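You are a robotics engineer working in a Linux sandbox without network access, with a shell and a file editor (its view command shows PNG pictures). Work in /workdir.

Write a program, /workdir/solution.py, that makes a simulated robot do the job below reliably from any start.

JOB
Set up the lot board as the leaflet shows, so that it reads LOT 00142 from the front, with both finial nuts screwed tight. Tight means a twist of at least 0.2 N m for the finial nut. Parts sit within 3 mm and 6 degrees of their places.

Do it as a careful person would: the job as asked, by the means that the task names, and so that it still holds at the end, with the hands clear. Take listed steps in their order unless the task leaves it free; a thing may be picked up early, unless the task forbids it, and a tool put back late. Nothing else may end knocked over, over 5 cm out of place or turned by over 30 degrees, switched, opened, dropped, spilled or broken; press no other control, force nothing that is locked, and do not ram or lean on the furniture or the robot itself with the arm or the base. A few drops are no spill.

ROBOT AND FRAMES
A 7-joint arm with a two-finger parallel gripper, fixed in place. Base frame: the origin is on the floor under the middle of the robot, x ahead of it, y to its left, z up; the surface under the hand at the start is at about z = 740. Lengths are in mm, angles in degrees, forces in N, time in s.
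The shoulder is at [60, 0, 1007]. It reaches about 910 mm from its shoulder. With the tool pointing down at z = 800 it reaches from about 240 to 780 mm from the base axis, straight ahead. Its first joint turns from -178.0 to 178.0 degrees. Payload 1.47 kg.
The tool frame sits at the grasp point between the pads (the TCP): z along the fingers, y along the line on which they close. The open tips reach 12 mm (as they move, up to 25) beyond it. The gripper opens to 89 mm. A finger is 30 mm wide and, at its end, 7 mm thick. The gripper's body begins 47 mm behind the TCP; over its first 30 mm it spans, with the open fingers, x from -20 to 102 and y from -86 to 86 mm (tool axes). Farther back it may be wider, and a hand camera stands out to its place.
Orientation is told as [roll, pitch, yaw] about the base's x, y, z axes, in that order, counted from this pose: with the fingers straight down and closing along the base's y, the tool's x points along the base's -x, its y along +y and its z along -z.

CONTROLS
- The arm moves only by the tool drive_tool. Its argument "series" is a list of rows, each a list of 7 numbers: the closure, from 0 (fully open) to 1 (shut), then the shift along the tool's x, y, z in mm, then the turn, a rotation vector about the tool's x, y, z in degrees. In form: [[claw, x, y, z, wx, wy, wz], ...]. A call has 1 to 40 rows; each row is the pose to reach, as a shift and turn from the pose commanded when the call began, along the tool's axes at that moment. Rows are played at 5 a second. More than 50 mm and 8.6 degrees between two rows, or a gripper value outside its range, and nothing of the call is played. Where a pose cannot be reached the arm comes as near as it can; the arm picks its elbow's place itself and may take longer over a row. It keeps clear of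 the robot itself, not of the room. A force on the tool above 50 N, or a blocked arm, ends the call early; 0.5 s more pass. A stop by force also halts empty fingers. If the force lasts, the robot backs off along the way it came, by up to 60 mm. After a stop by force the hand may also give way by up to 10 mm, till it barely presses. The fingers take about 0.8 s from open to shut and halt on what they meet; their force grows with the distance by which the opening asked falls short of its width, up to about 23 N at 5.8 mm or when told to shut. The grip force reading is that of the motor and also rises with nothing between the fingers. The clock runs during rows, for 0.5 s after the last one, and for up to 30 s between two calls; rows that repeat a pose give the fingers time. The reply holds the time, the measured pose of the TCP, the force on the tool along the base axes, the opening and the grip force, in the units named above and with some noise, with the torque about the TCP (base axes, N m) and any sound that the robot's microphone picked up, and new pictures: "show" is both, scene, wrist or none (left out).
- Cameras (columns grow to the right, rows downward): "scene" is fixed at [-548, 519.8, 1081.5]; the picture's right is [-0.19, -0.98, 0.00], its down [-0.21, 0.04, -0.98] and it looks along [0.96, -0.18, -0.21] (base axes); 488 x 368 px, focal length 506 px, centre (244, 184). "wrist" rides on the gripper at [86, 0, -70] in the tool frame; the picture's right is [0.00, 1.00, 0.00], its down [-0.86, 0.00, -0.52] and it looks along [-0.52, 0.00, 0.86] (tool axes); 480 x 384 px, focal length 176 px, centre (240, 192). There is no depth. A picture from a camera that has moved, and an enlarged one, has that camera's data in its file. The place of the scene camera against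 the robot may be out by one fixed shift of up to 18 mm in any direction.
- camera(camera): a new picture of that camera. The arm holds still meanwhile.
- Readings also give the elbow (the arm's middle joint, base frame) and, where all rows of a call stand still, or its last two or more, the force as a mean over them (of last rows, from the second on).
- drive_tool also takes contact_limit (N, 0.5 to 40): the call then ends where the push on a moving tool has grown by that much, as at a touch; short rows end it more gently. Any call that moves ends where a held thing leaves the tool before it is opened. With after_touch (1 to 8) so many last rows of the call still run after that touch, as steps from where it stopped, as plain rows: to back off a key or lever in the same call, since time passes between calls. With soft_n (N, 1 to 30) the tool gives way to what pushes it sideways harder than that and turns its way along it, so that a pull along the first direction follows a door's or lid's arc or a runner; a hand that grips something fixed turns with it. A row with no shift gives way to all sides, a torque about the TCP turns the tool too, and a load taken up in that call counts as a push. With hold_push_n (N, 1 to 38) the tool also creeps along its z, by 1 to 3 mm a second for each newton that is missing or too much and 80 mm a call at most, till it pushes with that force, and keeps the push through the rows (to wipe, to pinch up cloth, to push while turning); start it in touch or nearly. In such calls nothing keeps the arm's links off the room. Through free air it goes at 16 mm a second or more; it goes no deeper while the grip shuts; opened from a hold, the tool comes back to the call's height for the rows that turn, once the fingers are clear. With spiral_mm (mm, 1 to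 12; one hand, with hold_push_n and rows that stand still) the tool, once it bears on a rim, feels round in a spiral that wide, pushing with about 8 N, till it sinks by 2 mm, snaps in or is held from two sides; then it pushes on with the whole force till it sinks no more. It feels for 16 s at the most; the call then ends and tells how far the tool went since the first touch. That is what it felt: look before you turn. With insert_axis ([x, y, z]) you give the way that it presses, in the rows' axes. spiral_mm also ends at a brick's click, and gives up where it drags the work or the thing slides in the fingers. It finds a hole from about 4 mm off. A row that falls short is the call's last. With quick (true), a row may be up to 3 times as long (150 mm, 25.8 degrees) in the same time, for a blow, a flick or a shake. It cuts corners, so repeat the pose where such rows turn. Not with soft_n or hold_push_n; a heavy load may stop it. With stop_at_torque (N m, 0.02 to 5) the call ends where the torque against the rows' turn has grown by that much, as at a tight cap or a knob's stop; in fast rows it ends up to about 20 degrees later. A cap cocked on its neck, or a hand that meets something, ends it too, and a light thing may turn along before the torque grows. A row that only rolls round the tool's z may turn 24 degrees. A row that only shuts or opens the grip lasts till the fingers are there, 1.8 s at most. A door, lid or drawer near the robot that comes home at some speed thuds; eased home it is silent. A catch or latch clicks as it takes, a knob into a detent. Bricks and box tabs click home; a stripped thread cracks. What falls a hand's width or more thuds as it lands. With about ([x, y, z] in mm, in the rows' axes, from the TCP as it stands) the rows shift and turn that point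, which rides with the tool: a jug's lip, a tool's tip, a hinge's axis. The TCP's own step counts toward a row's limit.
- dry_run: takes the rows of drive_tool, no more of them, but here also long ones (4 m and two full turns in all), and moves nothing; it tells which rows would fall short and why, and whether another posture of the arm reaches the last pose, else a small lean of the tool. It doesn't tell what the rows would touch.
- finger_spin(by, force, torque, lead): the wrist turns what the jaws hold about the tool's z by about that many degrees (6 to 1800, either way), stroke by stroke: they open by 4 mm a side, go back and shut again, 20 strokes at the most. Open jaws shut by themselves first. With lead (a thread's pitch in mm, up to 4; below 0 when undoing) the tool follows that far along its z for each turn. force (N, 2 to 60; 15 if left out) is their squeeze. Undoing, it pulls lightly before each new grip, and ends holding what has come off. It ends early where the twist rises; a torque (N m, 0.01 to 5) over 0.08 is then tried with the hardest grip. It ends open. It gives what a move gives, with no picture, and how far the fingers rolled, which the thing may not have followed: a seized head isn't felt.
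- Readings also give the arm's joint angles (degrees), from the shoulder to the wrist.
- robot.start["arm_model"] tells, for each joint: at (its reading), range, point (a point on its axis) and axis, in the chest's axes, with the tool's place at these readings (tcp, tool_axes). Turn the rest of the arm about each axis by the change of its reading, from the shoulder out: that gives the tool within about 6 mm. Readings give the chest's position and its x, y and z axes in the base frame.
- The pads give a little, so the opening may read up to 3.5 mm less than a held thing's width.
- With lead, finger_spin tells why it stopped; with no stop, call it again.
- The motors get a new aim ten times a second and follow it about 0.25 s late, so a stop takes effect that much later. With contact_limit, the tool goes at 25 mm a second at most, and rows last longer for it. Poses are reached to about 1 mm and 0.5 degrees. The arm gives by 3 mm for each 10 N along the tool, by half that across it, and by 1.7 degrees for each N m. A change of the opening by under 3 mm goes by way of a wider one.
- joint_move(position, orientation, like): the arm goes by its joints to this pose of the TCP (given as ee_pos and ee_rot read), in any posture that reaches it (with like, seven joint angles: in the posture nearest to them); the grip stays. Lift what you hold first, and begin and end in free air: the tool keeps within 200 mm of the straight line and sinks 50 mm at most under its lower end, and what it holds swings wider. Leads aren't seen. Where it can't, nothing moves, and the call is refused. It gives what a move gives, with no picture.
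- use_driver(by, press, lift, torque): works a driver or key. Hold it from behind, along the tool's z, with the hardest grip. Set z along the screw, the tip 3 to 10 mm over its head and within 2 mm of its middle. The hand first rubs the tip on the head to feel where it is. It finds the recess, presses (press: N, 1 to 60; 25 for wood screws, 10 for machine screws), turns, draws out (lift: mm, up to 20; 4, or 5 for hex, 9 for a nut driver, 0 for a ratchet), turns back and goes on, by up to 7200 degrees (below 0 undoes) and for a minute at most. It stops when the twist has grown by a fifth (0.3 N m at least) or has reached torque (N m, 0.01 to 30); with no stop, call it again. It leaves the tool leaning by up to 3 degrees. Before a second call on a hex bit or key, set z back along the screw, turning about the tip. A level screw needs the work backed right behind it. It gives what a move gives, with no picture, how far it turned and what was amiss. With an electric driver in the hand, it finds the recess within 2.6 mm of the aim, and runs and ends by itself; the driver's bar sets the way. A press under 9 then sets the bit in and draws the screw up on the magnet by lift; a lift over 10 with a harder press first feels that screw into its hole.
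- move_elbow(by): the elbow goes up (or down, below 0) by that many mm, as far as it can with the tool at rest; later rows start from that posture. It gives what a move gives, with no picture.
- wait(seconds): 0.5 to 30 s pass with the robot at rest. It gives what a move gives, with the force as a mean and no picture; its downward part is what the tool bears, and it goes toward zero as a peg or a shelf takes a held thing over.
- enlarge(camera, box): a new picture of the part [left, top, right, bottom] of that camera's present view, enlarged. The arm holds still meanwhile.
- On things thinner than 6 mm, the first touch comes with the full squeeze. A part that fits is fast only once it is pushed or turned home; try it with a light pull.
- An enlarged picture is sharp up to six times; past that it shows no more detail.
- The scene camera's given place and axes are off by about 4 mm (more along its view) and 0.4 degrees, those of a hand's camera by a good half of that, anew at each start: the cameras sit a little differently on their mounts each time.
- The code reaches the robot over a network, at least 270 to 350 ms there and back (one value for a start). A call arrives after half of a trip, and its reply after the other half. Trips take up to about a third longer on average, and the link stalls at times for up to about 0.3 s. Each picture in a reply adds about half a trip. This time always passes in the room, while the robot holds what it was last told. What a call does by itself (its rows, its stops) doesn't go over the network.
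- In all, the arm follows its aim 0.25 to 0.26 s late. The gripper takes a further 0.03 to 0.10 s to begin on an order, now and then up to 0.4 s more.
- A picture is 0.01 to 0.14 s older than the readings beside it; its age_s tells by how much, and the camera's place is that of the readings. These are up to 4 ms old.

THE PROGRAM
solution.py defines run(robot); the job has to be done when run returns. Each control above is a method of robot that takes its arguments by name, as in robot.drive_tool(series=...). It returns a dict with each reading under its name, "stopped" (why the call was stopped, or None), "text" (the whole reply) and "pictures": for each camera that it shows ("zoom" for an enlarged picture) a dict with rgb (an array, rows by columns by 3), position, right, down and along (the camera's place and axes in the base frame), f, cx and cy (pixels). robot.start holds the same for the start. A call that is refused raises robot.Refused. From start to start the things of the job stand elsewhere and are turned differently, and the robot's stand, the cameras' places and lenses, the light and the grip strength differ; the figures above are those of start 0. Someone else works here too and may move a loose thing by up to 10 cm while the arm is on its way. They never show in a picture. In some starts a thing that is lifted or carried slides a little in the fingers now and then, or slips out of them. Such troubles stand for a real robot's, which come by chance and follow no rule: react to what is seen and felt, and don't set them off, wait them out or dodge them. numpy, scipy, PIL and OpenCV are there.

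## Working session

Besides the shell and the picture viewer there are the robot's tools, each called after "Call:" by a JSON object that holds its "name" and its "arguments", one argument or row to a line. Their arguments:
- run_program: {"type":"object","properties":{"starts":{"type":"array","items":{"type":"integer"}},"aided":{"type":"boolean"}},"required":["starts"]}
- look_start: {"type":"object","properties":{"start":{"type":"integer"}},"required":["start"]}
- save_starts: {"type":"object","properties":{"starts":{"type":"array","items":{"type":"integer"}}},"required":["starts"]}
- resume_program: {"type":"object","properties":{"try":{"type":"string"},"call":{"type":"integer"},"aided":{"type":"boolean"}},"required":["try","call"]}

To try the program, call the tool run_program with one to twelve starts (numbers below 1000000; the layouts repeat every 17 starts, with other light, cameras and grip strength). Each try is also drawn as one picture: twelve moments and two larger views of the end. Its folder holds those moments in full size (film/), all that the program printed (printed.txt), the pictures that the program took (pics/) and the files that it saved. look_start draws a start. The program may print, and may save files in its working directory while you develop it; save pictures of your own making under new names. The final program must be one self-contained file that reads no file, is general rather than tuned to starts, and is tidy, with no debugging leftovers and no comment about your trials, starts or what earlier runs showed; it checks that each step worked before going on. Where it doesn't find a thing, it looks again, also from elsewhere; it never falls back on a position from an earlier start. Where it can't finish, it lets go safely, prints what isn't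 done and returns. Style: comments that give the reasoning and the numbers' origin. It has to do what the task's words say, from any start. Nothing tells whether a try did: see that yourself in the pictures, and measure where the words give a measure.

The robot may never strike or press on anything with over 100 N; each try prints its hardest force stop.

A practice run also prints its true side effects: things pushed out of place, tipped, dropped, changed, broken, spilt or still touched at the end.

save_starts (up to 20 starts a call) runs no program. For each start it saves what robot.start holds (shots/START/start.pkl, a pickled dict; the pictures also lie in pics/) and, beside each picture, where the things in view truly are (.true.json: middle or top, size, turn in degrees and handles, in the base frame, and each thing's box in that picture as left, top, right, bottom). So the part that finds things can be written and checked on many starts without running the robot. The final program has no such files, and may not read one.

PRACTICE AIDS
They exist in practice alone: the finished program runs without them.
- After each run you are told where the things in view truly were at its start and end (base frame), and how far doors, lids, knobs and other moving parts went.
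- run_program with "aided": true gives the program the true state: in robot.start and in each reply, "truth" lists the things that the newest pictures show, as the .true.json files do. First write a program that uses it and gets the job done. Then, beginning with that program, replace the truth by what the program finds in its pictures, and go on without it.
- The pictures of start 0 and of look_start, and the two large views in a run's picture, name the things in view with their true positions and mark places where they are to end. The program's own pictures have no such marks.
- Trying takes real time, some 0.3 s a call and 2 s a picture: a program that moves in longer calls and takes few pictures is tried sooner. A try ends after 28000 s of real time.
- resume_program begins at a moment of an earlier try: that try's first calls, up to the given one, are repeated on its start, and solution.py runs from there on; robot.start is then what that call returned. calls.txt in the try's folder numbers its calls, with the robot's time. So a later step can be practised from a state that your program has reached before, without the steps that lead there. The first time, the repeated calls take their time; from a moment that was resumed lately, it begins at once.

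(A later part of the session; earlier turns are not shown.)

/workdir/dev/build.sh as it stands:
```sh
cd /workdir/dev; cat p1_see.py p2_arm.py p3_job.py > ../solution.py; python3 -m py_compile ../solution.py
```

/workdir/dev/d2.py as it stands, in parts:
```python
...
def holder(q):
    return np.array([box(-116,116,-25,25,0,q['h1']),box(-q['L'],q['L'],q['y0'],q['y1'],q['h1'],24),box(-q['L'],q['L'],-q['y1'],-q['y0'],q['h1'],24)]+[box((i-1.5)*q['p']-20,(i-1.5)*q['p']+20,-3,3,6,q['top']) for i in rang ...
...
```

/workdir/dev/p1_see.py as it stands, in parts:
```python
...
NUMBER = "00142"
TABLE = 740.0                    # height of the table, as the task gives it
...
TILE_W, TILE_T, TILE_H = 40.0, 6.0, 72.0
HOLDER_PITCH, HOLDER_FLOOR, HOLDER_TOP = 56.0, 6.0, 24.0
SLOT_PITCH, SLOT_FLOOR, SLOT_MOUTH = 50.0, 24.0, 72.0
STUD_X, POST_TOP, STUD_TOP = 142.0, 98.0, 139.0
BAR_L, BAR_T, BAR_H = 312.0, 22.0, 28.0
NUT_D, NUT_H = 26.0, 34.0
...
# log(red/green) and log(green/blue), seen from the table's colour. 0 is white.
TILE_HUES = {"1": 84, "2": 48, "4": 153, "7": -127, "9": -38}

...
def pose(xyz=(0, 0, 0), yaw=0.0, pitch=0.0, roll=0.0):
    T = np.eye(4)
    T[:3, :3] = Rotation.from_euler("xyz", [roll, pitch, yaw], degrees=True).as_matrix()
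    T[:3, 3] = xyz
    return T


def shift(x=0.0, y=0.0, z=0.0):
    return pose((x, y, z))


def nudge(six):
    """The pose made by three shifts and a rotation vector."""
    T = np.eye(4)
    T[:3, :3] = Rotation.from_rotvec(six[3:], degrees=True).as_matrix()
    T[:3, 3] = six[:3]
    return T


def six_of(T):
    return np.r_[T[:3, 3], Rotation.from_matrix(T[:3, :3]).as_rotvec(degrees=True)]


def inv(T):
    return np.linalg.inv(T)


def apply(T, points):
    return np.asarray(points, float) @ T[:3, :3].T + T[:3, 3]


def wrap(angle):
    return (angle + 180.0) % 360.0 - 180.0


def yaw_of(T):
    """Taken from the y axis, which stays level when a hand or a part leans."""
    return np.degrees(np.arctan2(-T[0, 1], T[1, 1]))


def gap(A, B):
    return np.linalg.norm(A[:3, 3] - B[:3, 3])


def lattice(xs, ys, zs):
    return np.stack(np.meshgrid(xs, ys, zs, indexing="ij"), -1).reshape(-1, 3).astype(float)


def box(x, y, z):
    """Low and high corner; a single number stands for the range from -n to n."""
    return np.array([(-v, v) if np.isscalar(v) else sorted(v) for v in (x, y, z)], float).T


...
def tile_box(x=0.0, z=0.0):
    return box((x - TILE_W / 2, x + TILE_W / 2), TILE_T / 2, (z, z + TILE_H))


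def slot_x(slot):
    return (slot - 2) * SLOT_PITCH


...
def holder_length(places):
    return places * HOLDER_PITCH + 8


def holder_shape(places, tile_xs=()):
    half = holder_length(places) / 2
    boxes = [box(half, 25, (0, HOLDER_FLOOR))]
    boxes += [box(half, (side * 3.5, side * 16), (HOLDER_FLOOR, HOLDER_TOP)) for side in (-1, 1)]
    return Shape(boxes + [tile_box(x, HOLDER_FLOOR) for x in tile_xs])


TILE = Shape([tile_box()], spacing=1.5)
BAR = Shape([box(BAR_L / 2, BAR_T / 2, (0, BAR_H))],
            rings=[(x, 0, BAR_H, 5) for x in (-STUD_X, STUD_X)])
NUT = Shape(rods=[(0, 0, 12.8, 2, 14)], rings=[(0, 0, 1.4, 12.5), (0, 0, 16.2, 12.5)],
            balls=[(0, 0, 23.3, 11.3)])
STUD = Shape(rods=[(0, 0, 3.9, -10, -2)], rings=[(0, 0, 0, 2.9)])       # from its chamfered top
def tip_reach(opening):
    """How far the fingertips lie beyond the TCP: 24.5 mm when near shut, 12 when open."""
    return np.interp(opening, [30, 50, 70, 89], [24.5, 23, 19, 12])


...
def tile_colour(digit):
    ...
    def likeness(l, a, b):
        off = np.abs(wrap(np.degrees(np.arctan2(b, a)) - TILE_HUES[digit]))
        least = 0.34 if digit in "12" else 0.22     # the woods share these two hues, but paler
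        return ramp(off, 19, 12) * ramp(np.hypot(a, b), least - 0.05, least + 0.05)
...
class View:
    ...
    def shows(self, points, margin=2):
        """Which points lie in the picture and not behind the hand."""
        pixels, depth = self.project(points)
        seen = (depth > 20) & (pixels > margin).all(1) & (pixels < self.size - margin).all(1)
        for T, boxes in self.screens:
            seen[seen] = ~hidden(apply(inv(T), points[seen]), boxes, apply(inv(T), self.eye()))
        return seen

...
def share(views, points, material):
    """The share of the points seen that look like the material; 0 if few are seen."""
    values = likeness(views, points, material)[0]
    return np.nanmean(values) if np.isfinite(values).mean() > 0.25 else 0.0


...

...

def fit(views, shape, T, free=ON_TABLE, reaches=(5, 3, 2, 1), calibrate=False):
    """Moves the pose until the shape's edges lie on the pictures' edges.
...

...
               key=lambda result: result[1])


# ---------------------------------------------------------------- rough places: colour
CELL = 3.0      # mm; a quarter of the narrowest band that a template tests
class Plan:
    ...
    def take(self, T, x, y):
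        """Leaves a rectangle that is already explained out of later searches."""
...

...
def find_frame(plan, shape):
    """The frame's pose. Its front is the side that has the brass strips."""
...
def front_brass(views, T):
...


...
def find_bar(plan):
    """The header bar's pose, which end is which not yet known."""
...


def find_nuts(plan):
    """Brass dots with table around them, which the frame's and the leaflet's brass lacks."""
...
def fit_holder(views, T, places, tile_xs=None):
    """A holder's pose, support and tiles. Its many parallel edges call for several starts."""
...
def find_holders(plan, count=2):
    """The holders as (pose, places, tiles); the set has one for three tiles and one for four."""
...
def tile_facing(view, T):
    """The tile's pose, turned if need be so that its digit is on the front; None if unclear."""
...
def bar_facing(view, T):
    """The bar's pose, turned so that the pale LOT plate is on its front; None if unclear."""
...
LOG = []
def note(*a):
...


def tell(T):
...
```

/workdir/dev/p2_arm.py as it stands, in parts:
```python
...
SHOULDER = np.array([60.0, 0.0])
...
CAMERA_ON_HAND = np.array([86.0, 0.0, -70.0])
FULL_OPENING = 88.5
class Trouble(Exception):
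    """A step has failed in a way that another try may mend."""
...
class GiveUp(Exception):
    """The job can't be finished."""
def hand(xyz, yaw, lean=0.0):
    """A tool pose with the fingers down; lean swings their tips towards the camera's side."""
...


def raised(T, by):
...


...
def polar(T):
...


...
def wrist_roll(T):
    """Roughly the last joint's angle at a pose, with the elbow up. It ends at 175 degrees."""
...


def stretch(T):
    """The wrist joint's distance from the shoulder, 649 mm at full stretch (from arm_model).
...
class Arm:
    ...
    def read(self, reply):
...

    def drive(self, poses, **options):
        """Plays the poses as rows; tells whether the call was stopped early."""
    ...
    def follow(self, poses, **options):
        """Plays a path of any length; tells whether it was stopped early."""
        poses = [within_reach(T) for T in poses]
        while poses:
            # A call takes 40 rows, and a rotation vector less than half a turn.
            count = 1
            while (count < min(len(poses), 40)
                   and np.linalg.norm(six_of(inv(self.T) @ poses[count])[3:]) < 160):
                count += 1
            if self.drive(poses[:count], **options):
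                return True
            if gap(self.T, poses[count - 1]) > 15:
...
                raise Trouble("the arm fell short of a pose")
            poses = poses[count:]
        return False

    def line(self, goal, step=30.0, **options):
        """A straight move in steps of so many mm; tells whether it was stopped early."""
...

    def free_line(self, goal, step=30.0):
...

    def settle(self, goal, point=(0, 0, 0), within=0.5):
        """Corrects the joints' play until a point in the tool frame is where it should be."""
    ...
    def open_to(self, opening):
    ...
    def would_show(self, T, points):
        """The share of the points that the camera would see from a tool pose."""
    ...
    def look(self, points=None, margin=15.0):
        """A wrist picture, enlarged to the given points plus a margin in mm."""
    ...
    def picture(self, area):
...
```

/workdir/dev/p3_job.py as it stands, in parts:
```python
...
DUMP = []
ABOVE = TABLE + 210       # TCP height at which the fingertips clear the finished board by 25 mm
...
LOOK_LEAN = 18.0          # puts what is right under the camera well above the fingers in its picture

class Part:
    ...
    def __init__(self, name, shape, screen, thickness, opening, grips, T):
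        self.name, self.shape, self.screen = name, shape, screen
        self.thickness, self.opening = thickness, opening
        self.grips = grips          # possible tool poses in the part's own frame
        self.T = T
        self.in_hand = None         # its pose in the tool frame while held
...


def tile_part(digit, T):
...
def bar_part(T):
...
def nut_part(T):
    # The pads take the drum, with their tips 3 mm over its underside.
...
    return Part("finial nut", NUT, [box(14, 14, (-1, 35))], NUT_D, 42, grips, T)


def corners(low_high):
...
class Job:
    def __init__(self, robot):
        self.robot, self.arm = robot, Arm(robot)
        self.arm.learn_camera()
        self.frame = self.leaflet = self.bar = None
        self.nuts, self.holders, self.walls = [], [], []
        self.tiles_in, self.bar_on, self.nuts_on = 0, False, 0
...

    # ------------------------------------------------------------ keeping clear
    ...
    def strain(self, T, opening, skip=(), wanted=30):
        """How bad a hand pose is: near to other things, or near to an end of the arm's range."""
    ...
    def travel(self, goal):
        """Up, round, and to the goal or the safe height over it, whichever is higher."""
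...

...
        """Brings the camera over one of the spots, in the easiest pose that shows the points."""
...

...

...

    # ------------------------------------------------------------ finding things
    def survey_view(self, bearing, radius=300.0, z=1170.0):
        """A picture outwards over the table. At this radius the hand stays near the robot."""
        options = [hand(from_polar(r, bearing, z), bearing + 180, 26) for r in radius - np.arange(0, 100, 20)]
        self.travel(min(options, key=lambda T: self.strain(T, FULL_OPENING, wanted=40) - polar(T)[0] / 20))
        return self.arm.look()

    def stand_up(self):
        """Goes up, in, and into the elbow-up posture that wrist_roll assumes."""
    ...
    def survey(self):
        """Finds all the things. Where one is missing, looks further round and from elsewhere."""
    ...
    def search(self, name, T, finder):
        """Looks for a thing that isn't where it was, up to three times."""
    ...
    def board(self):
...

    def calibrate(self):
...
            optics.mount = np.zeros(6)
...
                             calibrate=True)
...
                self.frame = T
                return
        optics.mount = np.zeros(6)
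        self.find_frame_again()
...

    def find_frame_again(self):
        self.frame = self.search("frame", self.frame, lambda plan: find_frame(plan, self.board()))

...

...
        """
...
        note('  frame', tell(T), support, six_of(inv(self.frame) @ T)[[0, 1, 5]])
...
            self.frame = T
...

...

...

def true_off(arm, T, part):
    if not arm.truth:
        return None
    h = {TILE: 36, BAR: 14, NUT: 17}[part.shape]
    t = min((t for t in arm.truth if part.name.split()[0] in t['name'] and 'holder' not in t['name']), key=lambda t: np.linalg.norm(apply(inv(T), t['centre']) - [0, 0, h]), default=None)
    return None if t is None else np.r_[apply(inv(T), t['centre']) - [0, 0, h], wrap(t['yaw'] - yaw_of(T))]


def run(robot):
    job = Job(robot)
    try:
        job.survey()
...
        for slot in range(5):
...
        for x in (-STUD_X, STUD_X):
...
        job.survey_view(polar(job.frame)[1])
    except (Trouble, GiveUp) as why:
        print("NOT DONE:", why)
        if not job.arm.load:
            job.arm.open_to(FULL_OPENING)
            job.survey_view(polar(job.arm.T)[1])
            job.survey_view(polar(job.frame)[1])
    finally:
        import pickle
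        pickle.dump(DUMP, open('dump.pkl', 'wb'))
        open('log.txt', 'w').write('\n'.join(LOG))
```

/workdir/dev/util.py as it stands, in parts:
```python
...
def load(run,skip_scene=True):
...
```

```bash
cd /workdir
python3 - <<'E'
import re
s=open('dev/p1_see.py').read()
s=s.replace('TILE_HUES = {"1": 84, "2": 53,','TILE_HUES = {"1": 84, "2": 48,').replace('least = 0.38 if digit in "12"','least = 0.34 if digit in "12"')
s=s.replace("ON_TABLE, UPRIGHT, IN_FINGERS = (0, 1, 5), (0, 1), (0, 1, 2, 4)     # free parts of a nudge",
"ON_TABLE, UPRIGHT, SLIDING, IN_FINGERS = (0, 1, 5), (0, 1), (2,), (0, 1, 2, 4)     # free parts of a nudge")
s=s.replace('''# ---------------------------------------------------------------- rough places: colour''','''def fit_near(views, shape, T, free, reaches, xs=(0,), ys=(0,), zs=(0,)):
    """The best fit from several starts, since parallel edges can catch a single one."""
    return max((fit(views, shape, T @ shift(*start), free, reaches) for start in lattice(xs, ys, zs)),
               key=lambda result: result[1])


# ---------------------------------------------------------------- rough places: colour''')
open('dev/p1_see.py','w').write(s)

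s=open('dev/p2_arm.py').read()
s=s.replace('''                raise Trouble("the arm fell short of a pose")''','''                note('SHORT', self.reply['text'], tell(poses[count - 1]), stretch(poses[count - 1]))
                raise Trouble("the arm fell short of a pose")''')
open('dev/p2_arm.py','w').write(s)

s=open('dev/p3_job.py').read()
head=s[:s.index("    def look_down(")]
head=head.replace("        self.in_hand = None         # its pose in the tool frame while held\n","        self.in_hand = None         # its pose in the tool frame while held\n        self.lost = False           # it is no longer at T\n")
head=head.replace('''    grips = [hand((0, 0, 3 + tip_reach(NUT_D)), yaw) for yaw in range(0, 360, 15)]''','''    grips = [hand((0, 0, NUT_GRIP), yaw) for yaw in range(0, 360, 15)]''')
head=head.replace("LOOK_LEAN = 18.0","NUT_GRIP = 27.5           # TCP over the nut's underside\nLOOK_LEAN = 18.0")
head=head.replace("        self.tiles_in, self.bar_on, self.nuts_on = 0, False, 0\n","        self.tiles_in, self.bar_on, self.nuts_on = 0, False, 0\n        self.holders_lost = False\n")
find=s[s.index("    # ------------------------------------------------------------ finding things"):s.index("    def calibrate(self):")]
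tail=s[s.index("def true_off("):s.index("def run(robot):")]
mid='''    def look_down(self, spots, points=None, yaw=None, height=303.0, lean=LOOK_LEAN):
        """Brings the camera over one of the spots, in the easiest pose that shows the points."""
        arm, points = self.arm, spots if points is None else points

        def cost(T):
            turn = wrist_roll(T) - wrist_roll(arm.T) if yaw is None else 6 * wrap(yaw_of(T) - yaw)
            return (self.strain(T, arm.opening, ["frame"], 55) + 40 * (1 - arm.would_show(T, points))
                    + abs(turn) / 30)

        self.travel(min((hand((*spot[:2], TABLE + height), (yaw or 0) + turn, lean) @ shift(*-CAMERA_ON_HAND)
                         for spot in spots for turn in range(0, 360, 15)), key=cost))

'''
body='''    def calibrate(self):
        """Sees the frame from both ends, two heights and two leans, which gives the camera's error too."""
        optics, views = self.arm.optics, []
        for turn, x, height, lean in ((0, -70, 290, 0), (0, 70, 390, 32), (180, 70, 390, 0), (180, -70, 310, 32)):
            self.look_down(apply(self.frame, [(x, 0, 0)]), None, yaw_of(self.frame) + turn, height, lean)
            views.append(self.arm.look(apply(self.frame, corners(box(165, 48, (0, 70)))), 15))
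            views.append(self.arm.look(apply(self.frame, corners(box((x - 35, x + 35), 45, (20, 72)))), 10))
        results = []
        for y in (0, -5, 5, -10, 10):
            optics.mount = np.zeros(6)
            T, support = fit(views, self.board(), self.frame @ shift(y=y), reaches=(8, 5, 4, 3, 2, 1.5, 1),
                             calibrate=True)
            note('calibrate', y, tell(T), support, optics.mount, front_brass(views, T))
            # The task puts the error at a few mm and tenths of a degree.
            if support > 0.6 and front_brass(views, T) > 0.6 and np.abs(optics.mount[3:]).max() < 0.8:
                self.frame = T
                return
        optics.mount = np.zeros(6)
        self.find_frame_again()
        raise Trouble("the frame wasn't where it had been seen")

    def find_frame_again(self):
        self.frame = self.search("frame", self.frame, lambda plan: find_frame(plan, self.board()))

    def check_frame(self, area, slack=0.0):
        """Measures the frame from where the hand is; tells whether it is still about there.

        A pose that is known better than this look can tell is kept, up to a slack in mm.
        """
        views = [self.arm.look(apply(self.frame, corners(part)), 8) for part in (box(165, 48, (0, 90)), area)]
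        T, support = fit(views, self.board(), self.frame, reaches=(3, 2, 1.5, 1))
        if support < 0.65:
            T, support = fit_near(views, self.board(), self.frame, ON_TABLE, (6, 4, 2, 1.5, 1), (-6, 0, 6), (-6, 0, 6))
        note('  frame', tell(T), support, six_of(inv(self.frame) @ T)[[0, 1, 5]])
        if support > 0.5 and gap(T, self.frame) + 2.5 * abs(wrap(yaw_of(T) - yaw_of(self.frame))) > slack:
            self.frame = T
        return support > 0.5

    def sight_stud(self, x, yaw):
        """A stud's top, seen from straight above, where an error in height does no harm.

        The hand is turned as it will be for placing, so the camera's errors cancel.
        """
        for _ in range(2):
            top = self.frame @ shift(x, 0, STUD_TOP)
            self.look_down([top[:3, 3]], None, yaw)
            view = self.arm.look([top[:3, 3]], 15)
            T, support = fit_near([view], STUD, top, UPRIGHT, (2, 1.5, 1, 0.7), (-2, 0, 2), (-2, 0, 2))
            brass = share([view], apply(T, lattice([-1, 1], [-1, 1], [0])), "brass")
            note('  stud', six_of(inv(top) @ T)[:2], support, brass)
            if support > 0.7 and brass > 0.3:
                return T[:3, 3]
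            if not self.check_frame(box((x - 50, x + 50), 50, (0, POST_TOP))):
                self.find_frame_again()
        raise Trouble("a stud can't be made out")

    # ------------------------------------------------------------ picking and placing
    def choose_grip(self, part, place=None):
        def cost(grip):
            total = self.strain(part.T @ grip, part.opening, [part])
            if place is not None:
                total += self.strain(place @ grip, part.opening, [part, "frame"])
            return total + 20 * (1 + grip[2, 2])         # upright fingers, other things being equal
        grip = min(part.grips, key=cost)
        note('  grip', part.name, np.array([cost(g) for g in part.grips[:6]]), cost(grip), 'roll', wrist_roll(part.T @ grip), None if place is None else wrist_roll(place @ grip))
        return grip

    def views_of(self, part):
        views = [self.arm.look(apply(part.T, corners(part.screen[0])), 15)]
        if part.shape is BAR:
            holes = apply(part.T, lattice([-STUD_X, STUD_X], [0], [BAR_H]))
            views += [self.arm.look([hole], 26) for hole in holes[views[0].shows(holes)]]
        if part.shape is TILE:
            T, places, tiles = min(self.holders, key=lambda holder: gap(holder[0], part.T))
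            others = [tile_box(x, HOLDER_FLOOR) for _, x in tiles if gap(T @ shift(x, 0, HOLDER_FLOOR), part.T) > 25]
            views[0].screens.append((T, holder_shape(places).boxes + others))
        return views

    def lose(self, part, why):
        part.lost = True
        self.holders_lost |= part.shape is TILE
        raise Trouble(f"the {part.name} {why}")

    def measure(self, part):
        """Fits the part, from a place that is good to some 10 mm, in pictures from above."""
        views = self.views_of(part)
        T, support = fit_near(views, part.shape, part.T, ON_TABLE if part.shape is BAR else UPRIGHT,
                              (5, 3, 2, 1), (0, -7, 7), (0, -5, 5))
        material, points = {TILE: (part.name[-1], lattice(np.arange(-17, 18, 2), [-1, 1], [TILE_H])),
                            BAR: ("dark wood", lattice(np.arange(-130, 131, 4), [-8, 8], [BAR_H])),
                            NUT: ("brass", lattice([-6, 0, 6], [-6, 0, 6], [25]))}[part.shape]
        colour = share(views, apply(T, points), material)
        note('  measure', part.name, tell(T), support, colour, six_of(inv(part.T) @ T)[[0, 1, 5]], 'true', true_off(self.arm, T, part))
        if support < 0.55 or colour < 0.3:
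            self.lose(part, "isn't where it was")
        part.T = T

    def pick(self, part, grip):
        arm = self.arm
        self.look_down([part.T[:3, 3]], apply(part.T, corners(part.screen[0])), yaw_of(part.T @ grip))
        self.measure(part)
        goal = part.T @ grip
        arm.open_to(part.opening)
        self.travel(goal)
        # A last look with the fingertips just over the part, in case it has been moved.
        if arm.line(raised(goal, 40), 10, contact_limit=5):
            self.lose(part, "has something in the way over it")
        T, support = fit(self.views_of(part), part.shape, part.T, UPRIGHT, (3, 2, 1))
        note('  last look', support, six_of(inv(part.T) @ T)[:2], (inv(arm.T) @ T - inv(arm.T) @ part.T)[:2, 3])
        if support < 0.45 or gap(T, part.T) > 2.5:
            self.lose(part, "has moved")
        arm.settle(raised(goal, 38), within=1.0)
        if arm.line(goal, 5, contact_limit=4):
            self.lose(part, "was in the fingers' way")
        arm.settle(goal)
        arm.open_to(0)
        note('  gripped', arm.opening, six_of(inv(goal) @ arm.T))
        if abs(arm.opening - part.thickness + 1) > 3:
            arm.open_to(part.opening)
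            self.lose(part, "wasn't between the fingers")
        # The pads centre and square the part across themselves; the rest stays as it stood.
        off = six_of(inv(arm.T) @ goal) * [1, 0, 1, 0, 1, 0]
        part.in_hand, part.grip, arm.load = nudge(off) @ inv(grip), grip, part
        arm.free_line(raised(arm.T, 30), 6)

    def measure_held(self):
        """Finds how far the part has slid down in the fingers."""
        arm, part = self.arm, self.arm.load
        T = arm.T @ part.in_hand
        if part.shape is BAR:
            views = [arm.picture((120, 0, 360, 192)), arm.picture((200, 0, 280, 64))]
        else:
            views = [arm.look(apply(T, corners(part.screen[0]) - [0, 0, 6]), 12)]
        for view in views:
            view.screens.pop()
        slid, support = fit_near(views, part.shape, T, SLIDING, (3, 2, 1), zs=(0, -4, -8, -12, -16))
        T2, support2 = fit(views, part.shape, slid, IN_FINGERS, (3, 2, 1))
        note('  held', part.name, six_of(inv(T) @ slid)[2], support, 'full', six_of(inv(T) @ T2)[[0, 1, 2, 4]], support2, arm.opening, 'true', true_off(arm, T, part))
        if support > 0.5 and gap(slid, T) > 2.5:
            part.in_hand = inv(arm.T) @ slid

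    def carry(self, spot, area, slack=0.0):
        """Carries the load over its spot on the frame, measuring frame and load on the way."""
        arm = self.arm
        # The bar would hide the frame, so it first stops a little short of it.
        near = np.sign(apply(inv(self.frame), (*SHOULDER, 0))[1])
        aside = shift(y=45 * near if arm.load.shape is BAR else 0)
        self.travel(self.frame @ aside @ spot @ inv(arm.load.in_hand))
        if not self.check_frame(area, slack):
            self.find_frame_again()
            raise Trouble("the frame wasn't where it had been seen")
        self.measure_held()
        self.travel(self.frame @ spot @ inv(arm.load.in_hand))

    def height_over(self, place):
        return (self.arm.T @ self.arm.load.in_hand)[2, 3] - place[2, 3]

    def lower(self, place, top, keys):
        """Lowers the load onto its place, which it first meets at the height top.

        keys are the points of the load that must be in line. Returns the height left.
        """
        arm = self.arm
        goal = place @ inv(arm.load.in_hand)
        if not arm.line(raised(goal, top + 8), 10, contact_limit=5):
            arm.settle(raised(goal, top + 5), apply(arm.load.in_hand, keys), 0.4)
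            note('  aim', (apply(arm.T @ arm.load.in_hand, keys) - apply(place, keys))[:, :2])
            # Slowly, and giving way sideways, so that the chamfers can lead it in.
            arm.line(raised(goal, -6), 2, contact_limit=8, soft_n=2)
        note('  lowered', self.height_over(place), (apply(arm.T @ arm.load.in_hand, keys) - apply(place, keys))[:, :2], arm.reply['wrist_force'], arm.reply['ft_torque'])
        return self.height_over(place)

    def release(self, opening):
        self.arm.load = None
        self.arm.open_to(opening)
        self.arm.free_line(raised(self.arm.T, 40), 10)

    def seated(self, shape, place, points):
        """How far a part that has been let go stands above its place; NaN if it doesn't show."""
        view = self.arm.look(apply(place, points), 12)
        view.screens.append((self.frame, self.board().boxes))
        T, support = fit_near([view], shape, place, SLIDING, (3, 2, 1), zs=(0, 4, 8))
        note('  seated', T[2, 3] - place[2, 3], support)
        return T[2, 3] - place[2, 3] if support > 0.4 else np.nan

    # ------------------------------------------------------------ tiles
    def find_tile(self, digit):
        """Looks at the holders from the side until one shows the digit's tile and its face."""
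        if self.holders_lost:
            self.find_holders_again()
        order = sorted(range(len(self.holders)), key=lambda k: digit not in dict(self.holders[k][2]))
        for k in order:
            T, places, tiles = self.holders[k]
            near = np.sign(apply(inv(T), (*SHOULDER, 0))[1])
            for side in (130 * near, 90 * near, -90 * near):
                self.look_down(apply(T, lattice([-40, 0, 40], [side], [0])),
                               apply(T, lattice(np.linspace(-0.5, 0.5, 9) * holder_length(places), [0], [0, 78])))
                view = self.arm.look(apply(T, corners(box(holder_length(places) / 2, 25, (0, 78)))), 12)
                T, support, tiles = fit_holder([view], T, places, [x for _, x in tiles])
                note(' holder', tell(T), support, [(d, int(x)) for d, x in tiles])
                if support < 0.4:
                    self.holders_lost = True
                    raise Trouble("a tile holder isn't where it was")
                self.holders[k] = T, places, tiles
                if digit not in dict(tiles):
                    break
                facing = tile_facing(view, T @ shift(dict(tiles)[digit], 0, HOLDER_FLOOR))
                if facing is not None:
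                    return tile_part(digit, facing)
        self.holders_lost = True
        raise Trouble(f"no tile {digit} shows in the holders")

    def find_holders_again(self):
        for k, (T, places, _) in enumerate(self.holders):
            def finder(plan):
                plan.take(self.frame, 165, 48)
                return next((h for h in find_holders(plan) if h[1] == places), None)
            self.holders[k] = self.search("tile holder", T, finder)
        self.holders_lost = False

    def set_tile(self, slot):
        arm, x = self.arm, slot_x(slot)
        spot, depth = shift(x, 0, SLOT_FLOOR), SLOT_MOUTH - SLOT_FLOOR
        if not arm.load:
            arm.open_to(FULL_OPENING)
            tile = self.find_tile(NUMBER[slot])
            self.pick(tile, self.choose_grip(tile, self.frame @ spot))
            for T, _, tiles in self.holders:
                tiles[:] = [(d, x) for d, x in tiles if gap(T @ shift(x, 0, HOLDER_FLOOR), tile.T) > 25]
        self.carry(spot, box((x - 60, x + 60), 48, (15, 72)))
        # The mouth leaves 2.5 mm each way; along the slot the tile's place in the pads is least sure.
        for along in (0, 2, -2, 4, -4):
            place = self.frame @ shift(along) @ spot
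            if self.lower(place, depth, [(-20, 0, 0), (20, 0, 0)]) < depth / 2:
                break
            arm.free_line(raised(arm.T, 15), 10)
        else:
            raise Trouble(f"the {arm.load.name} doesn't go into its slot")
        self.release(18)
        self.seated(TILE, self.frame @ spot, corners(box(20, 3, (45, 72))))
        self.tiles_in += 1

    # ------------------------------------------------------------ header bar
    def plan_without_board(self, plan):
        plan.take(self.frame, 165, 48)
        for T, places, _ in self.holders:
            plan.take(T, holder_length(places) / 2, 25)
        return plan

    def fetch_bar(self, spot):
        self.arm.open_to(FULL_OPENING)
        if self.bar.lost:
            self.bar = bar_part(self.search("header bar", self.bar.T, lambda plan: find_bar(self.plan_without_board(plan))))
        bar = self.bar
        for side in sorted((-120, 120), key=lambda y: abs(polar(bar.T @ shift(y=y))[0] - 400)):
            self.look_down(apply(bar.T, [(0, side, 0)]), apply(bar.T, lattice(np.arange(-160, 161, 40), [0], [14])))
            self.measure(bar)
            facing = bar_facing(self.arm.look(apply(bar.T, corners(box(78, 11, (0, 28)))), 5), bar.T)
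            if facing is not None:
                break
        else:
            raise Trouble("the header bar's LOT plate doesn't show")
        bar.T = facing
        grip = self.choose_grip(bar, self.frame @ spot)
        left, right = (self.sight_stud(x, yaw_of(self.frame @ grip)) for x in (-STUD_X, STUD_X))
        self.frame = pose((*(left + right)[:2] / 2, TABLE), np.degrees(np.arctan2(*(right - left)[1::-1])))
        self.pick(bar, grip)

    def set_bar(self):
        arm, spot = self.arm, shift(z=POST_TOP)
        if not arm.load:
            self.fetch_bar(spot)
        self.carry(spot, box(70, 48, (15, 72)), 2.5)
        if self.lower(self.frame @ spot, STUD_TOP - POST_TOP, [(-STUD_X, 0, 0), (STUD_X, 0, 0)]) > 12:
            arm.free_line(raised(arm.T, 45), 5)
            raise Trouble("the header bar doesn't go over the studs")
        self.release(38)
        self.seated(BAR, self.frame @ spot, corners(box(156, 11, (0, 28))))
        self.bar, self.bar_on = None, True

    # ------------------------------------------------------------ nuts
    def find_nuts_again(self, nut):
        def finder(plan):
            found = find_nuts(self.plan_without_board(plan))
            others = [other.T for other in self.nuts if other is not nut]
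            found = [T for T in found if all(gap(T, other) > 20 for other in others)]
            return min(found, key=lambda T: gap(T, nut.T), default=None)
        nut.T, nut.lost = self.search("finial nut", nut.T, finder), False

    def set_nut(self, x):
        # The nut is round, so the hand may arrive at any yaw: along the bar, camera inwards.
        arm, turn = self.arm, 180 * (x < 0)
        spot = pose((x, 0, POST_TOP + BAR_H), turn)
        if not arm.load:
            arm.open_to(FULL_OPENING)
            nut = min(self.nuts, key=lambda part: gap(part.T, self.frame @ spot))
            if nut.lost:
                self.find_nuts_again(nut)
            stud = self.sight_stud(x, yaw_of(self.frame) + turn)
            self.frame = shift(*stud - apply(self.frame, (x, 0, STUD_TOP))) @ self.frame
            nut.T = nut.T @ pose(yaw=yaw_of(self.choose_grip(nut)))
            self.pick(nut, nut.grips[0])
        nut = arm.load
        self.carry(spot, box((x - 50, x + 50), 50, (0, POST_TOP)), 3.0)
        place = self.frame @ spot
        # The nut drops 5.7 mm over the stud's tip before the thread begins.
        top = STUD_TOP - POST_TOP - BAR_H
        if self.lower(place, top, [(0, 0, 0)]) > top - 4:
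            arm.drive([arm.T] * 3, hold_push_n=8, spiral_mm=3)
            note('  spiral', self.height_over(place), arm.reply['wrist_force'], arm.reply['stopped'])
            if self.height_over(place) > top - 4:
                arm.free_line(raised(arm.T, 15), 5)
                raise Trouble("the finial nut doesn't go over its stud")
            arm.drive([arm.T] * 6, soft_n=1)
            note('  eased', self.height_over(place), arm.reply['wrist_force'])
        arm.load = None
        self.nuts.remove(nut)
        for _ in range(5):
            reply = arm.read(self.robot.finger_spin(by=1800, force=15, torque=0.3, lead=1.25))
            note('  spin', [l for l in reply['text'].split('\\n') if ':' not in l[:16] or 'stop' in l], tell(arm.T))
            if "twist" in reply["text"]:
                break
        arm.claw = 1 - arm.opening / FULL_OPENING
        self.release(45)
        self.seated(NUT, place, corners(nut.screen[0]))
        self.nuts_on += 1

    # ------------------------------------------------------------ the whole
    def persist(self, step, *args):
        """Does a step, with more tries after a trouble."""
        for _ in range(5):
            try:
                return step(*args)
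            except Trouble as why:
                print(f"Trying again: {why}.")
                note('TROUBLE', why, tell(self.arm.T), self.arm.reply['time_s'])
                if isinstance(why, Dropped):
                    self.arm.load = None
                    raise GiveUp("dropped")
        raise GiveUp("a step has failed five times")


'''
run='''def run(robot):
    job = Job(robot)
    try:
        job.survey()
        job.persist(job.calibrate)
        for slot in range(5):
            job.persist(job.set_tile, slot)
        job.persist(job.set_bar)
        for x in (-STUD_X, STUD_X):
            job.persist(job.set_nut, x)
        job.survey_view(polar(job.frame)[1])
    except (Trouble, GiveUp) as why:
        print("NOT DONE:", why)
        if not job.arm.load:
            job.arm.open_to(FULL_OPENING)
            job.survey_view(polar(job.arm.T)[1])
            job.survey_view(polar(job.frame)[1])
    finally:
        import pickle
        pickle.dump(DUMP, open('dump.pkl', 'wb'))
        open('log.txt', 'w').write('\\n'.join(LOG))
'''
open('dev/p3_job.py','w').write(head+mid+find+body+tail+run)
E
sh dev/build.sh; python3 -m pyflakes solution.py 2>/dev/null | head
```

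```text
(no output)
```

Call:
{"name": "run_program", "arguments": {
  "starts": [43,45,46,48,49,54],
  "aided": true
}}

```text
start 43: the program ran to its end; ended at 954 s after 306 calls; force stops 0; side effects: none; picture: runs/016_start43/film.png
truly, at the start (base frame, mm): lot board frame middle [457.0, 414.0, 809.0], turned -41.0 degrees; number zero tile middle [193.0, 584.0, 782.0], turned -42.0 degrees; number zero tile middle [694.0, 100.0, 782.0], turned -64.0 degrees; number one tile middle [620.0, 251.0, 782.0], turned -64.0 degrees; number four tile middle [151.0, 622.0, 782.0], turned -42.0 degrees; number two tile middle [645.0, 200.0, 782.0], turned -64.0 degrees; header bar middle [341.0, 268.0, 754.0], turned -39.0 degrees; finial nut middle [246.0, 442.0, 757.0], turned 154.0 degrees; finial nut middle [489.0, 113.0, 757.0], turned 61.0 degrees; number nine tile middle [670.0, 150.0, 782.0], turned -64.0 degrees; tile holder middle [657.0, 175.0, 752.0], turned -64.0 degrees
truly, at the end (base frame, mm): lot board frame middle [457.0, 414.0, 809.0], turned -41.0 degrees; number zero tile middle [420.0, 447.0, 800.0], turned -41.0 degrees; number zero tile middle [382.0, 479.0, 800.0], turned -41.0 degrees; number one tile middle [457.0, 415.0, 800.0], turned -41.0 degrees; number four tile middle [495.0, 383.0, 800.0], turned -41.0 degrees; number two tile middle [533.0, 350.0, 800.0], turned -41.0 degrees; header bar middle [458.0, 415.0, 852.0], turned -41.0 degrees; finial nut middle [349.0, 507.0, 883.0], turned -106.0 degrees; finial nut middle [565.0, 322.0, 883.0], turned 170.0 degrees
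Trying again: the finial nut has moved.

start 45: the program ran to its end; ended at 836 s after 271 calls; force stops 0; side effects: none; picture: runs/016_start45/film.png
truly, at the start (base frame, mm): lot board frame middle [370.0, 463.0, 809.0], turned -51.0 degrees; number zero tile middle [94.0, 663.0, 782.0], turned -29.0 degrees; number zero tile middle [662.0, 171.0, 782.0], turned -39.0 degrees; number one tile middle [532.0, 278.0, 782.0], turned -39.0 degrees; number four tile middle [45.0, 690.0, 782.0], turned -29.0 degrees; number two tile middle [575.0, 242.0, 782.0], turned -39.0 degrees; header bar middle [283.0, 366.0, 754.0], turned 125.0 degrees; finial nut middle [149.0, 387.0, 757.0], turned 91.0 degrees; finial nut middle [379.0, 169.0, 757.0], turned -154.0 degrees; number seven tile middle [143.0, 636.0, 782.0], turned -29.0 degrees; tile holder middle [94.0, 663.0, 752.0], turned -29.0 degrees
truly, at the end (base frame, mm): lot board frame middle [370.0, 463.0, 809.0], turned -51.0 degrees; number zero tile middle [338.0, 501.0, 800.0], turned -51.0 degrees; number zero tile middle [307.0, 540.0, 800.0], turned -51.0 degrees; number one tile middle [369.0, 463.0, 800.0], turned -51.0 degrees; number four tile middle [402.0, 423.0, 800.0], turned -51.0 degrees; number two tile middle [433.0, 385.0, 800.0], turned -51.0 degrees; header bar middle [370.0, 462.0, 852.0], turned -51.0 degrees; finial nut middle [280.0, 573.0, 886.0], turned 124.0 degrees; finial nut middle [459.0, 352.0, 883.0], turned -70.0 degrees

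start 46: the program ran to its end; ended at 872 s after 281 calls; force stops 0; side effects: none; picture: runs/016_start46/film.png
truly, at the start (base frame, mm): lot board frame middle [408.0, 355.0, 809.0], turned -41.0 degrees; number zero tile middle [225.0, 579.0, 782.0], turned -35.0 degrees; number zero tile middle [690.0, 94.0, 782.0], turned -50.0 degrees; number one tile middle [582.0, 222.0, 782.0], turned -50.0 degrees; number four tile middle [179.0, 611.0, 782.0], turned -35.0 degrees; number two tile middle [618.0, 179.0, 782.0], turned -50.0 degrees; header bar middle [387.0, 216.0, 754.0], turned -43.0 degrees; finial nut middle [156.0, 458.0, 757.0], turned 59.0 degrees; finial nut middle [587.0, 102.0, 757.0], turned 132.0 degrees; number seven tile middle [271.0, 547.0, 782.0], turned -35.0 degrees; tile holder middle [225.0, 579.0, 752.0], turned -35.0 degrees
truly, at the end (base frame, mm): lot board frame middle [407.0, 354.0, 809.0], turned -41.0 degrees; number zero tile middle [370.0, 387.0, 800.0], turned -42.0 degrees; number zero tile middle [332.0, 421.0, 800.0], turned -42.0 degrees; number one tile middle [408.0, 354.0, 800.0], turned -42.0 degrees; number four tile middle [445.0, 321.0, 800.0], turned -42.0 degrees; number two tile middle [483.0, 288.0, 800.0], turned -41.0 degrees; header bar middle [408.0, 354.0, 852.0], turned -42.0 degrees; finial nut middle [301.0, 448.0, 883.0], turned -72.0 degrees; finial nut middle [514.0, 260.0, 883.0], turned 28.0 degrees

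start 48: the program ran to its end; ended at 489 s after 260 calls; force stops 0; side effects: none; picture: runs/016_start48/film.png
truly, at the start (base frame, mm): lot board frame middle [408.0, 433.0, 809.0], turned -52.0 degrees; number zero tile middle [200.0, 628.0, 782.0], turned -62.0 degrees; number zero tile middle [692.0, 107.0, 782.0], turned -65.0 degrees; number one tile middle [621.0, 259.0, 782.0], turned -65.0 degrees; number four tile middle [174.0, 677.0, 782.0], turned -62.0 degrees; number two tile middle [644.0, 209.0, 782.0], turned -65.0 degrees; header bar middle [347.0, 322.0, 754.0], turned 129.0 degrees; finial nut middle [148.0, 522.0, 757.0], turned 111.0 degrees; finial nut middle [476.0, 140.0, 757.0], turned 62.0 degrees; number seven tile middle [227.0, 578.0, 782.0], turned -62.0 degrees; tile holder middle [200.0, 628.0, 752.0], turned -62.0 degrees
truly, at the end (base frame, mm): lot board frame middle [408.0, 433.0, 809.0], turned -52.0 degrees; number zero tile middle [377.0, 472.0, 800.0], turned -52.0 degrees; number zero tile middle [346.0, 512.0, 800.0], turned -52.0 degrees; number one tile middle [408.0, 433.0, 800.0], turned -52.0 degrees; number four tile middle [439.0, 393.0, 800.0], turned -52.0 degrees; number two tile middle [469.0, 354.0, 800.0], turned -52.0 degrees; header bar middle [407.0, 433.0, 852.0], turned -52.0 degrees; finial nut middle [148.0, 522.0, 757.0], turned 111.0 degrees; finial nut middle [476.0, 140.0, 757.0], turned 62.0 degrees
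Trying again: the header bar doesn't go over the studs.
Trying again: the header bar doesn't go over the studs.
Trying again: the arm fell short of a pose.
Trying again: the arm fell short of a pose.
Trying again: the arm fell short of a pose.
Trying again: the arm fell short of a pose.
Trying again: the arm fell short of a pose.
NOT DONE: a step has failed five times

start 49: the program ran to its end; ended at 923 s after 319 calls; force stops 0; side effects: none; picture: runs/016_start49/film.png
truly, at the start (base frame, mm): lot board frame middle [440.0, 326.0, 809.0], turned -36.0 degrees; number zero tile middle [179.0, 481.0, 782.0], turned -28.0 degrees; number zero tile middle [727.0, -2.0, 782.0], turned -37.0 degrees; number one tile middle [593.0, 100.0, 782.0], turned -37.0 degrees; number four tile middle [129.0, 507.0, 782.0], turned -28.0 degrees; number two tile middle [637.0, 66.0, 782.0], turned -37.0 degrees; header bar middle [334.0, 209.0, 754.0], turned -62.0 degrees; finial nut middle [138.0, 321.0, 757.0], turned 149.0 degrees; finial nut middle [447.0, 31.0, 757.0], turned 165.0 degrees; number seven tile middle [229.0, 455.0, 782.0], turned -28.0 degrees; tile holder middle [179.0, 481.0, 752.0], turned -28.0 degrees
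truly, at the end (base frame, mm): lot board frame middle [440.0, 325.0, 809.0], turned -36.0 degrees; number zero tile middle [399.0, 355.0, 800.0], turned -36.0 degrees; number zero tile middle [358.0, 384.0, 800.0], turned -36.0 degrees; number one tile middle [439.0, 326.0, 800.0], turned -36.0 degrees; number four tile middle [481.0, 296.0, 800.0], turned -36.0 degrees; number two tile middle [521.0, 268.0, 800.0], turned -36.0 degrees; header bar middle [440.0, 326.0, 852.0], turned -36.0 degrees; finial nut middle [324.0, 408.0, 883.0], turned 25.0 degrees; finial nut middle [555.0, 243.0, 883.0], turned -65.0 degrees
Trying again: the header bar has moved.

start 54: the program ran to its end; ended at 888 s after 281 calls; force stops 0; side effects: none; picture: runs/016_start54/film.png
truly, at the start (base frame, mm): lot board frame middle [356.0, 376.0, 809.0], turned -41.0 degrees; number zero tile middle [291.0, 623.0, 782.0], turned -49.0 degrees; number zero tile middle [657.0, 129.0, 782.0], turned -26.0 degrees; number one tile middle [505.0, 202.0, 782.0], turned -26.0 degrees; number four tile middle [255.0, 666.0, 782.0], turned -49.0 degrees; number two tile middle [556.0, 178.0, 782.0], turned -26.0 degrees; header bar middle [276.0, 279.0, 754.0], turned -52.0 degrees; finial nut middle [470.0, 90.0, 757.0], turned 137.0 degrees; leaflet middle [621.0, 475.0, 873.0], turned -27.0 degrees; number seven tile middle [328.0, 581.0, 782.0], turned -49.0 degrees; number nine tile middle [606.0, 154.0, 782.0], turned -26.0 degrees; tile holder middle [581.0, 166.0, 752.0], turned -26.0 degrees; tile holder middle [291.0, 623.0, 752.0], turned -49.0 degrees
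truly, at the end (base frame, mm): lot board frame middle [356.0, 376.0, 809.0], turned -41.0 degrees; number zero tile middle [318.0, 409.0, 800.0], turned -41.0 degrees; number zero tile middle [280.0, 442.0, 800.0], turned -41.0 degrees; number one tile middle [356.0, 376.0, 800.0], turned -41.0 degrees; number four tile middle [393.0, 344.0, 800.0], turned -41.0 degrees; number two tile middle [432.0, 310.0, 800.0], turned -42.0 degrees; header bar middle [356.0, 375.0, 852.0], turned -41.0 degrees; finial nut middle [248.0, 469.0, 883.0], turned -38.0 degrees; finial nut middle [463.0, 283.0, 883.0], turned -114.0 degrees
```

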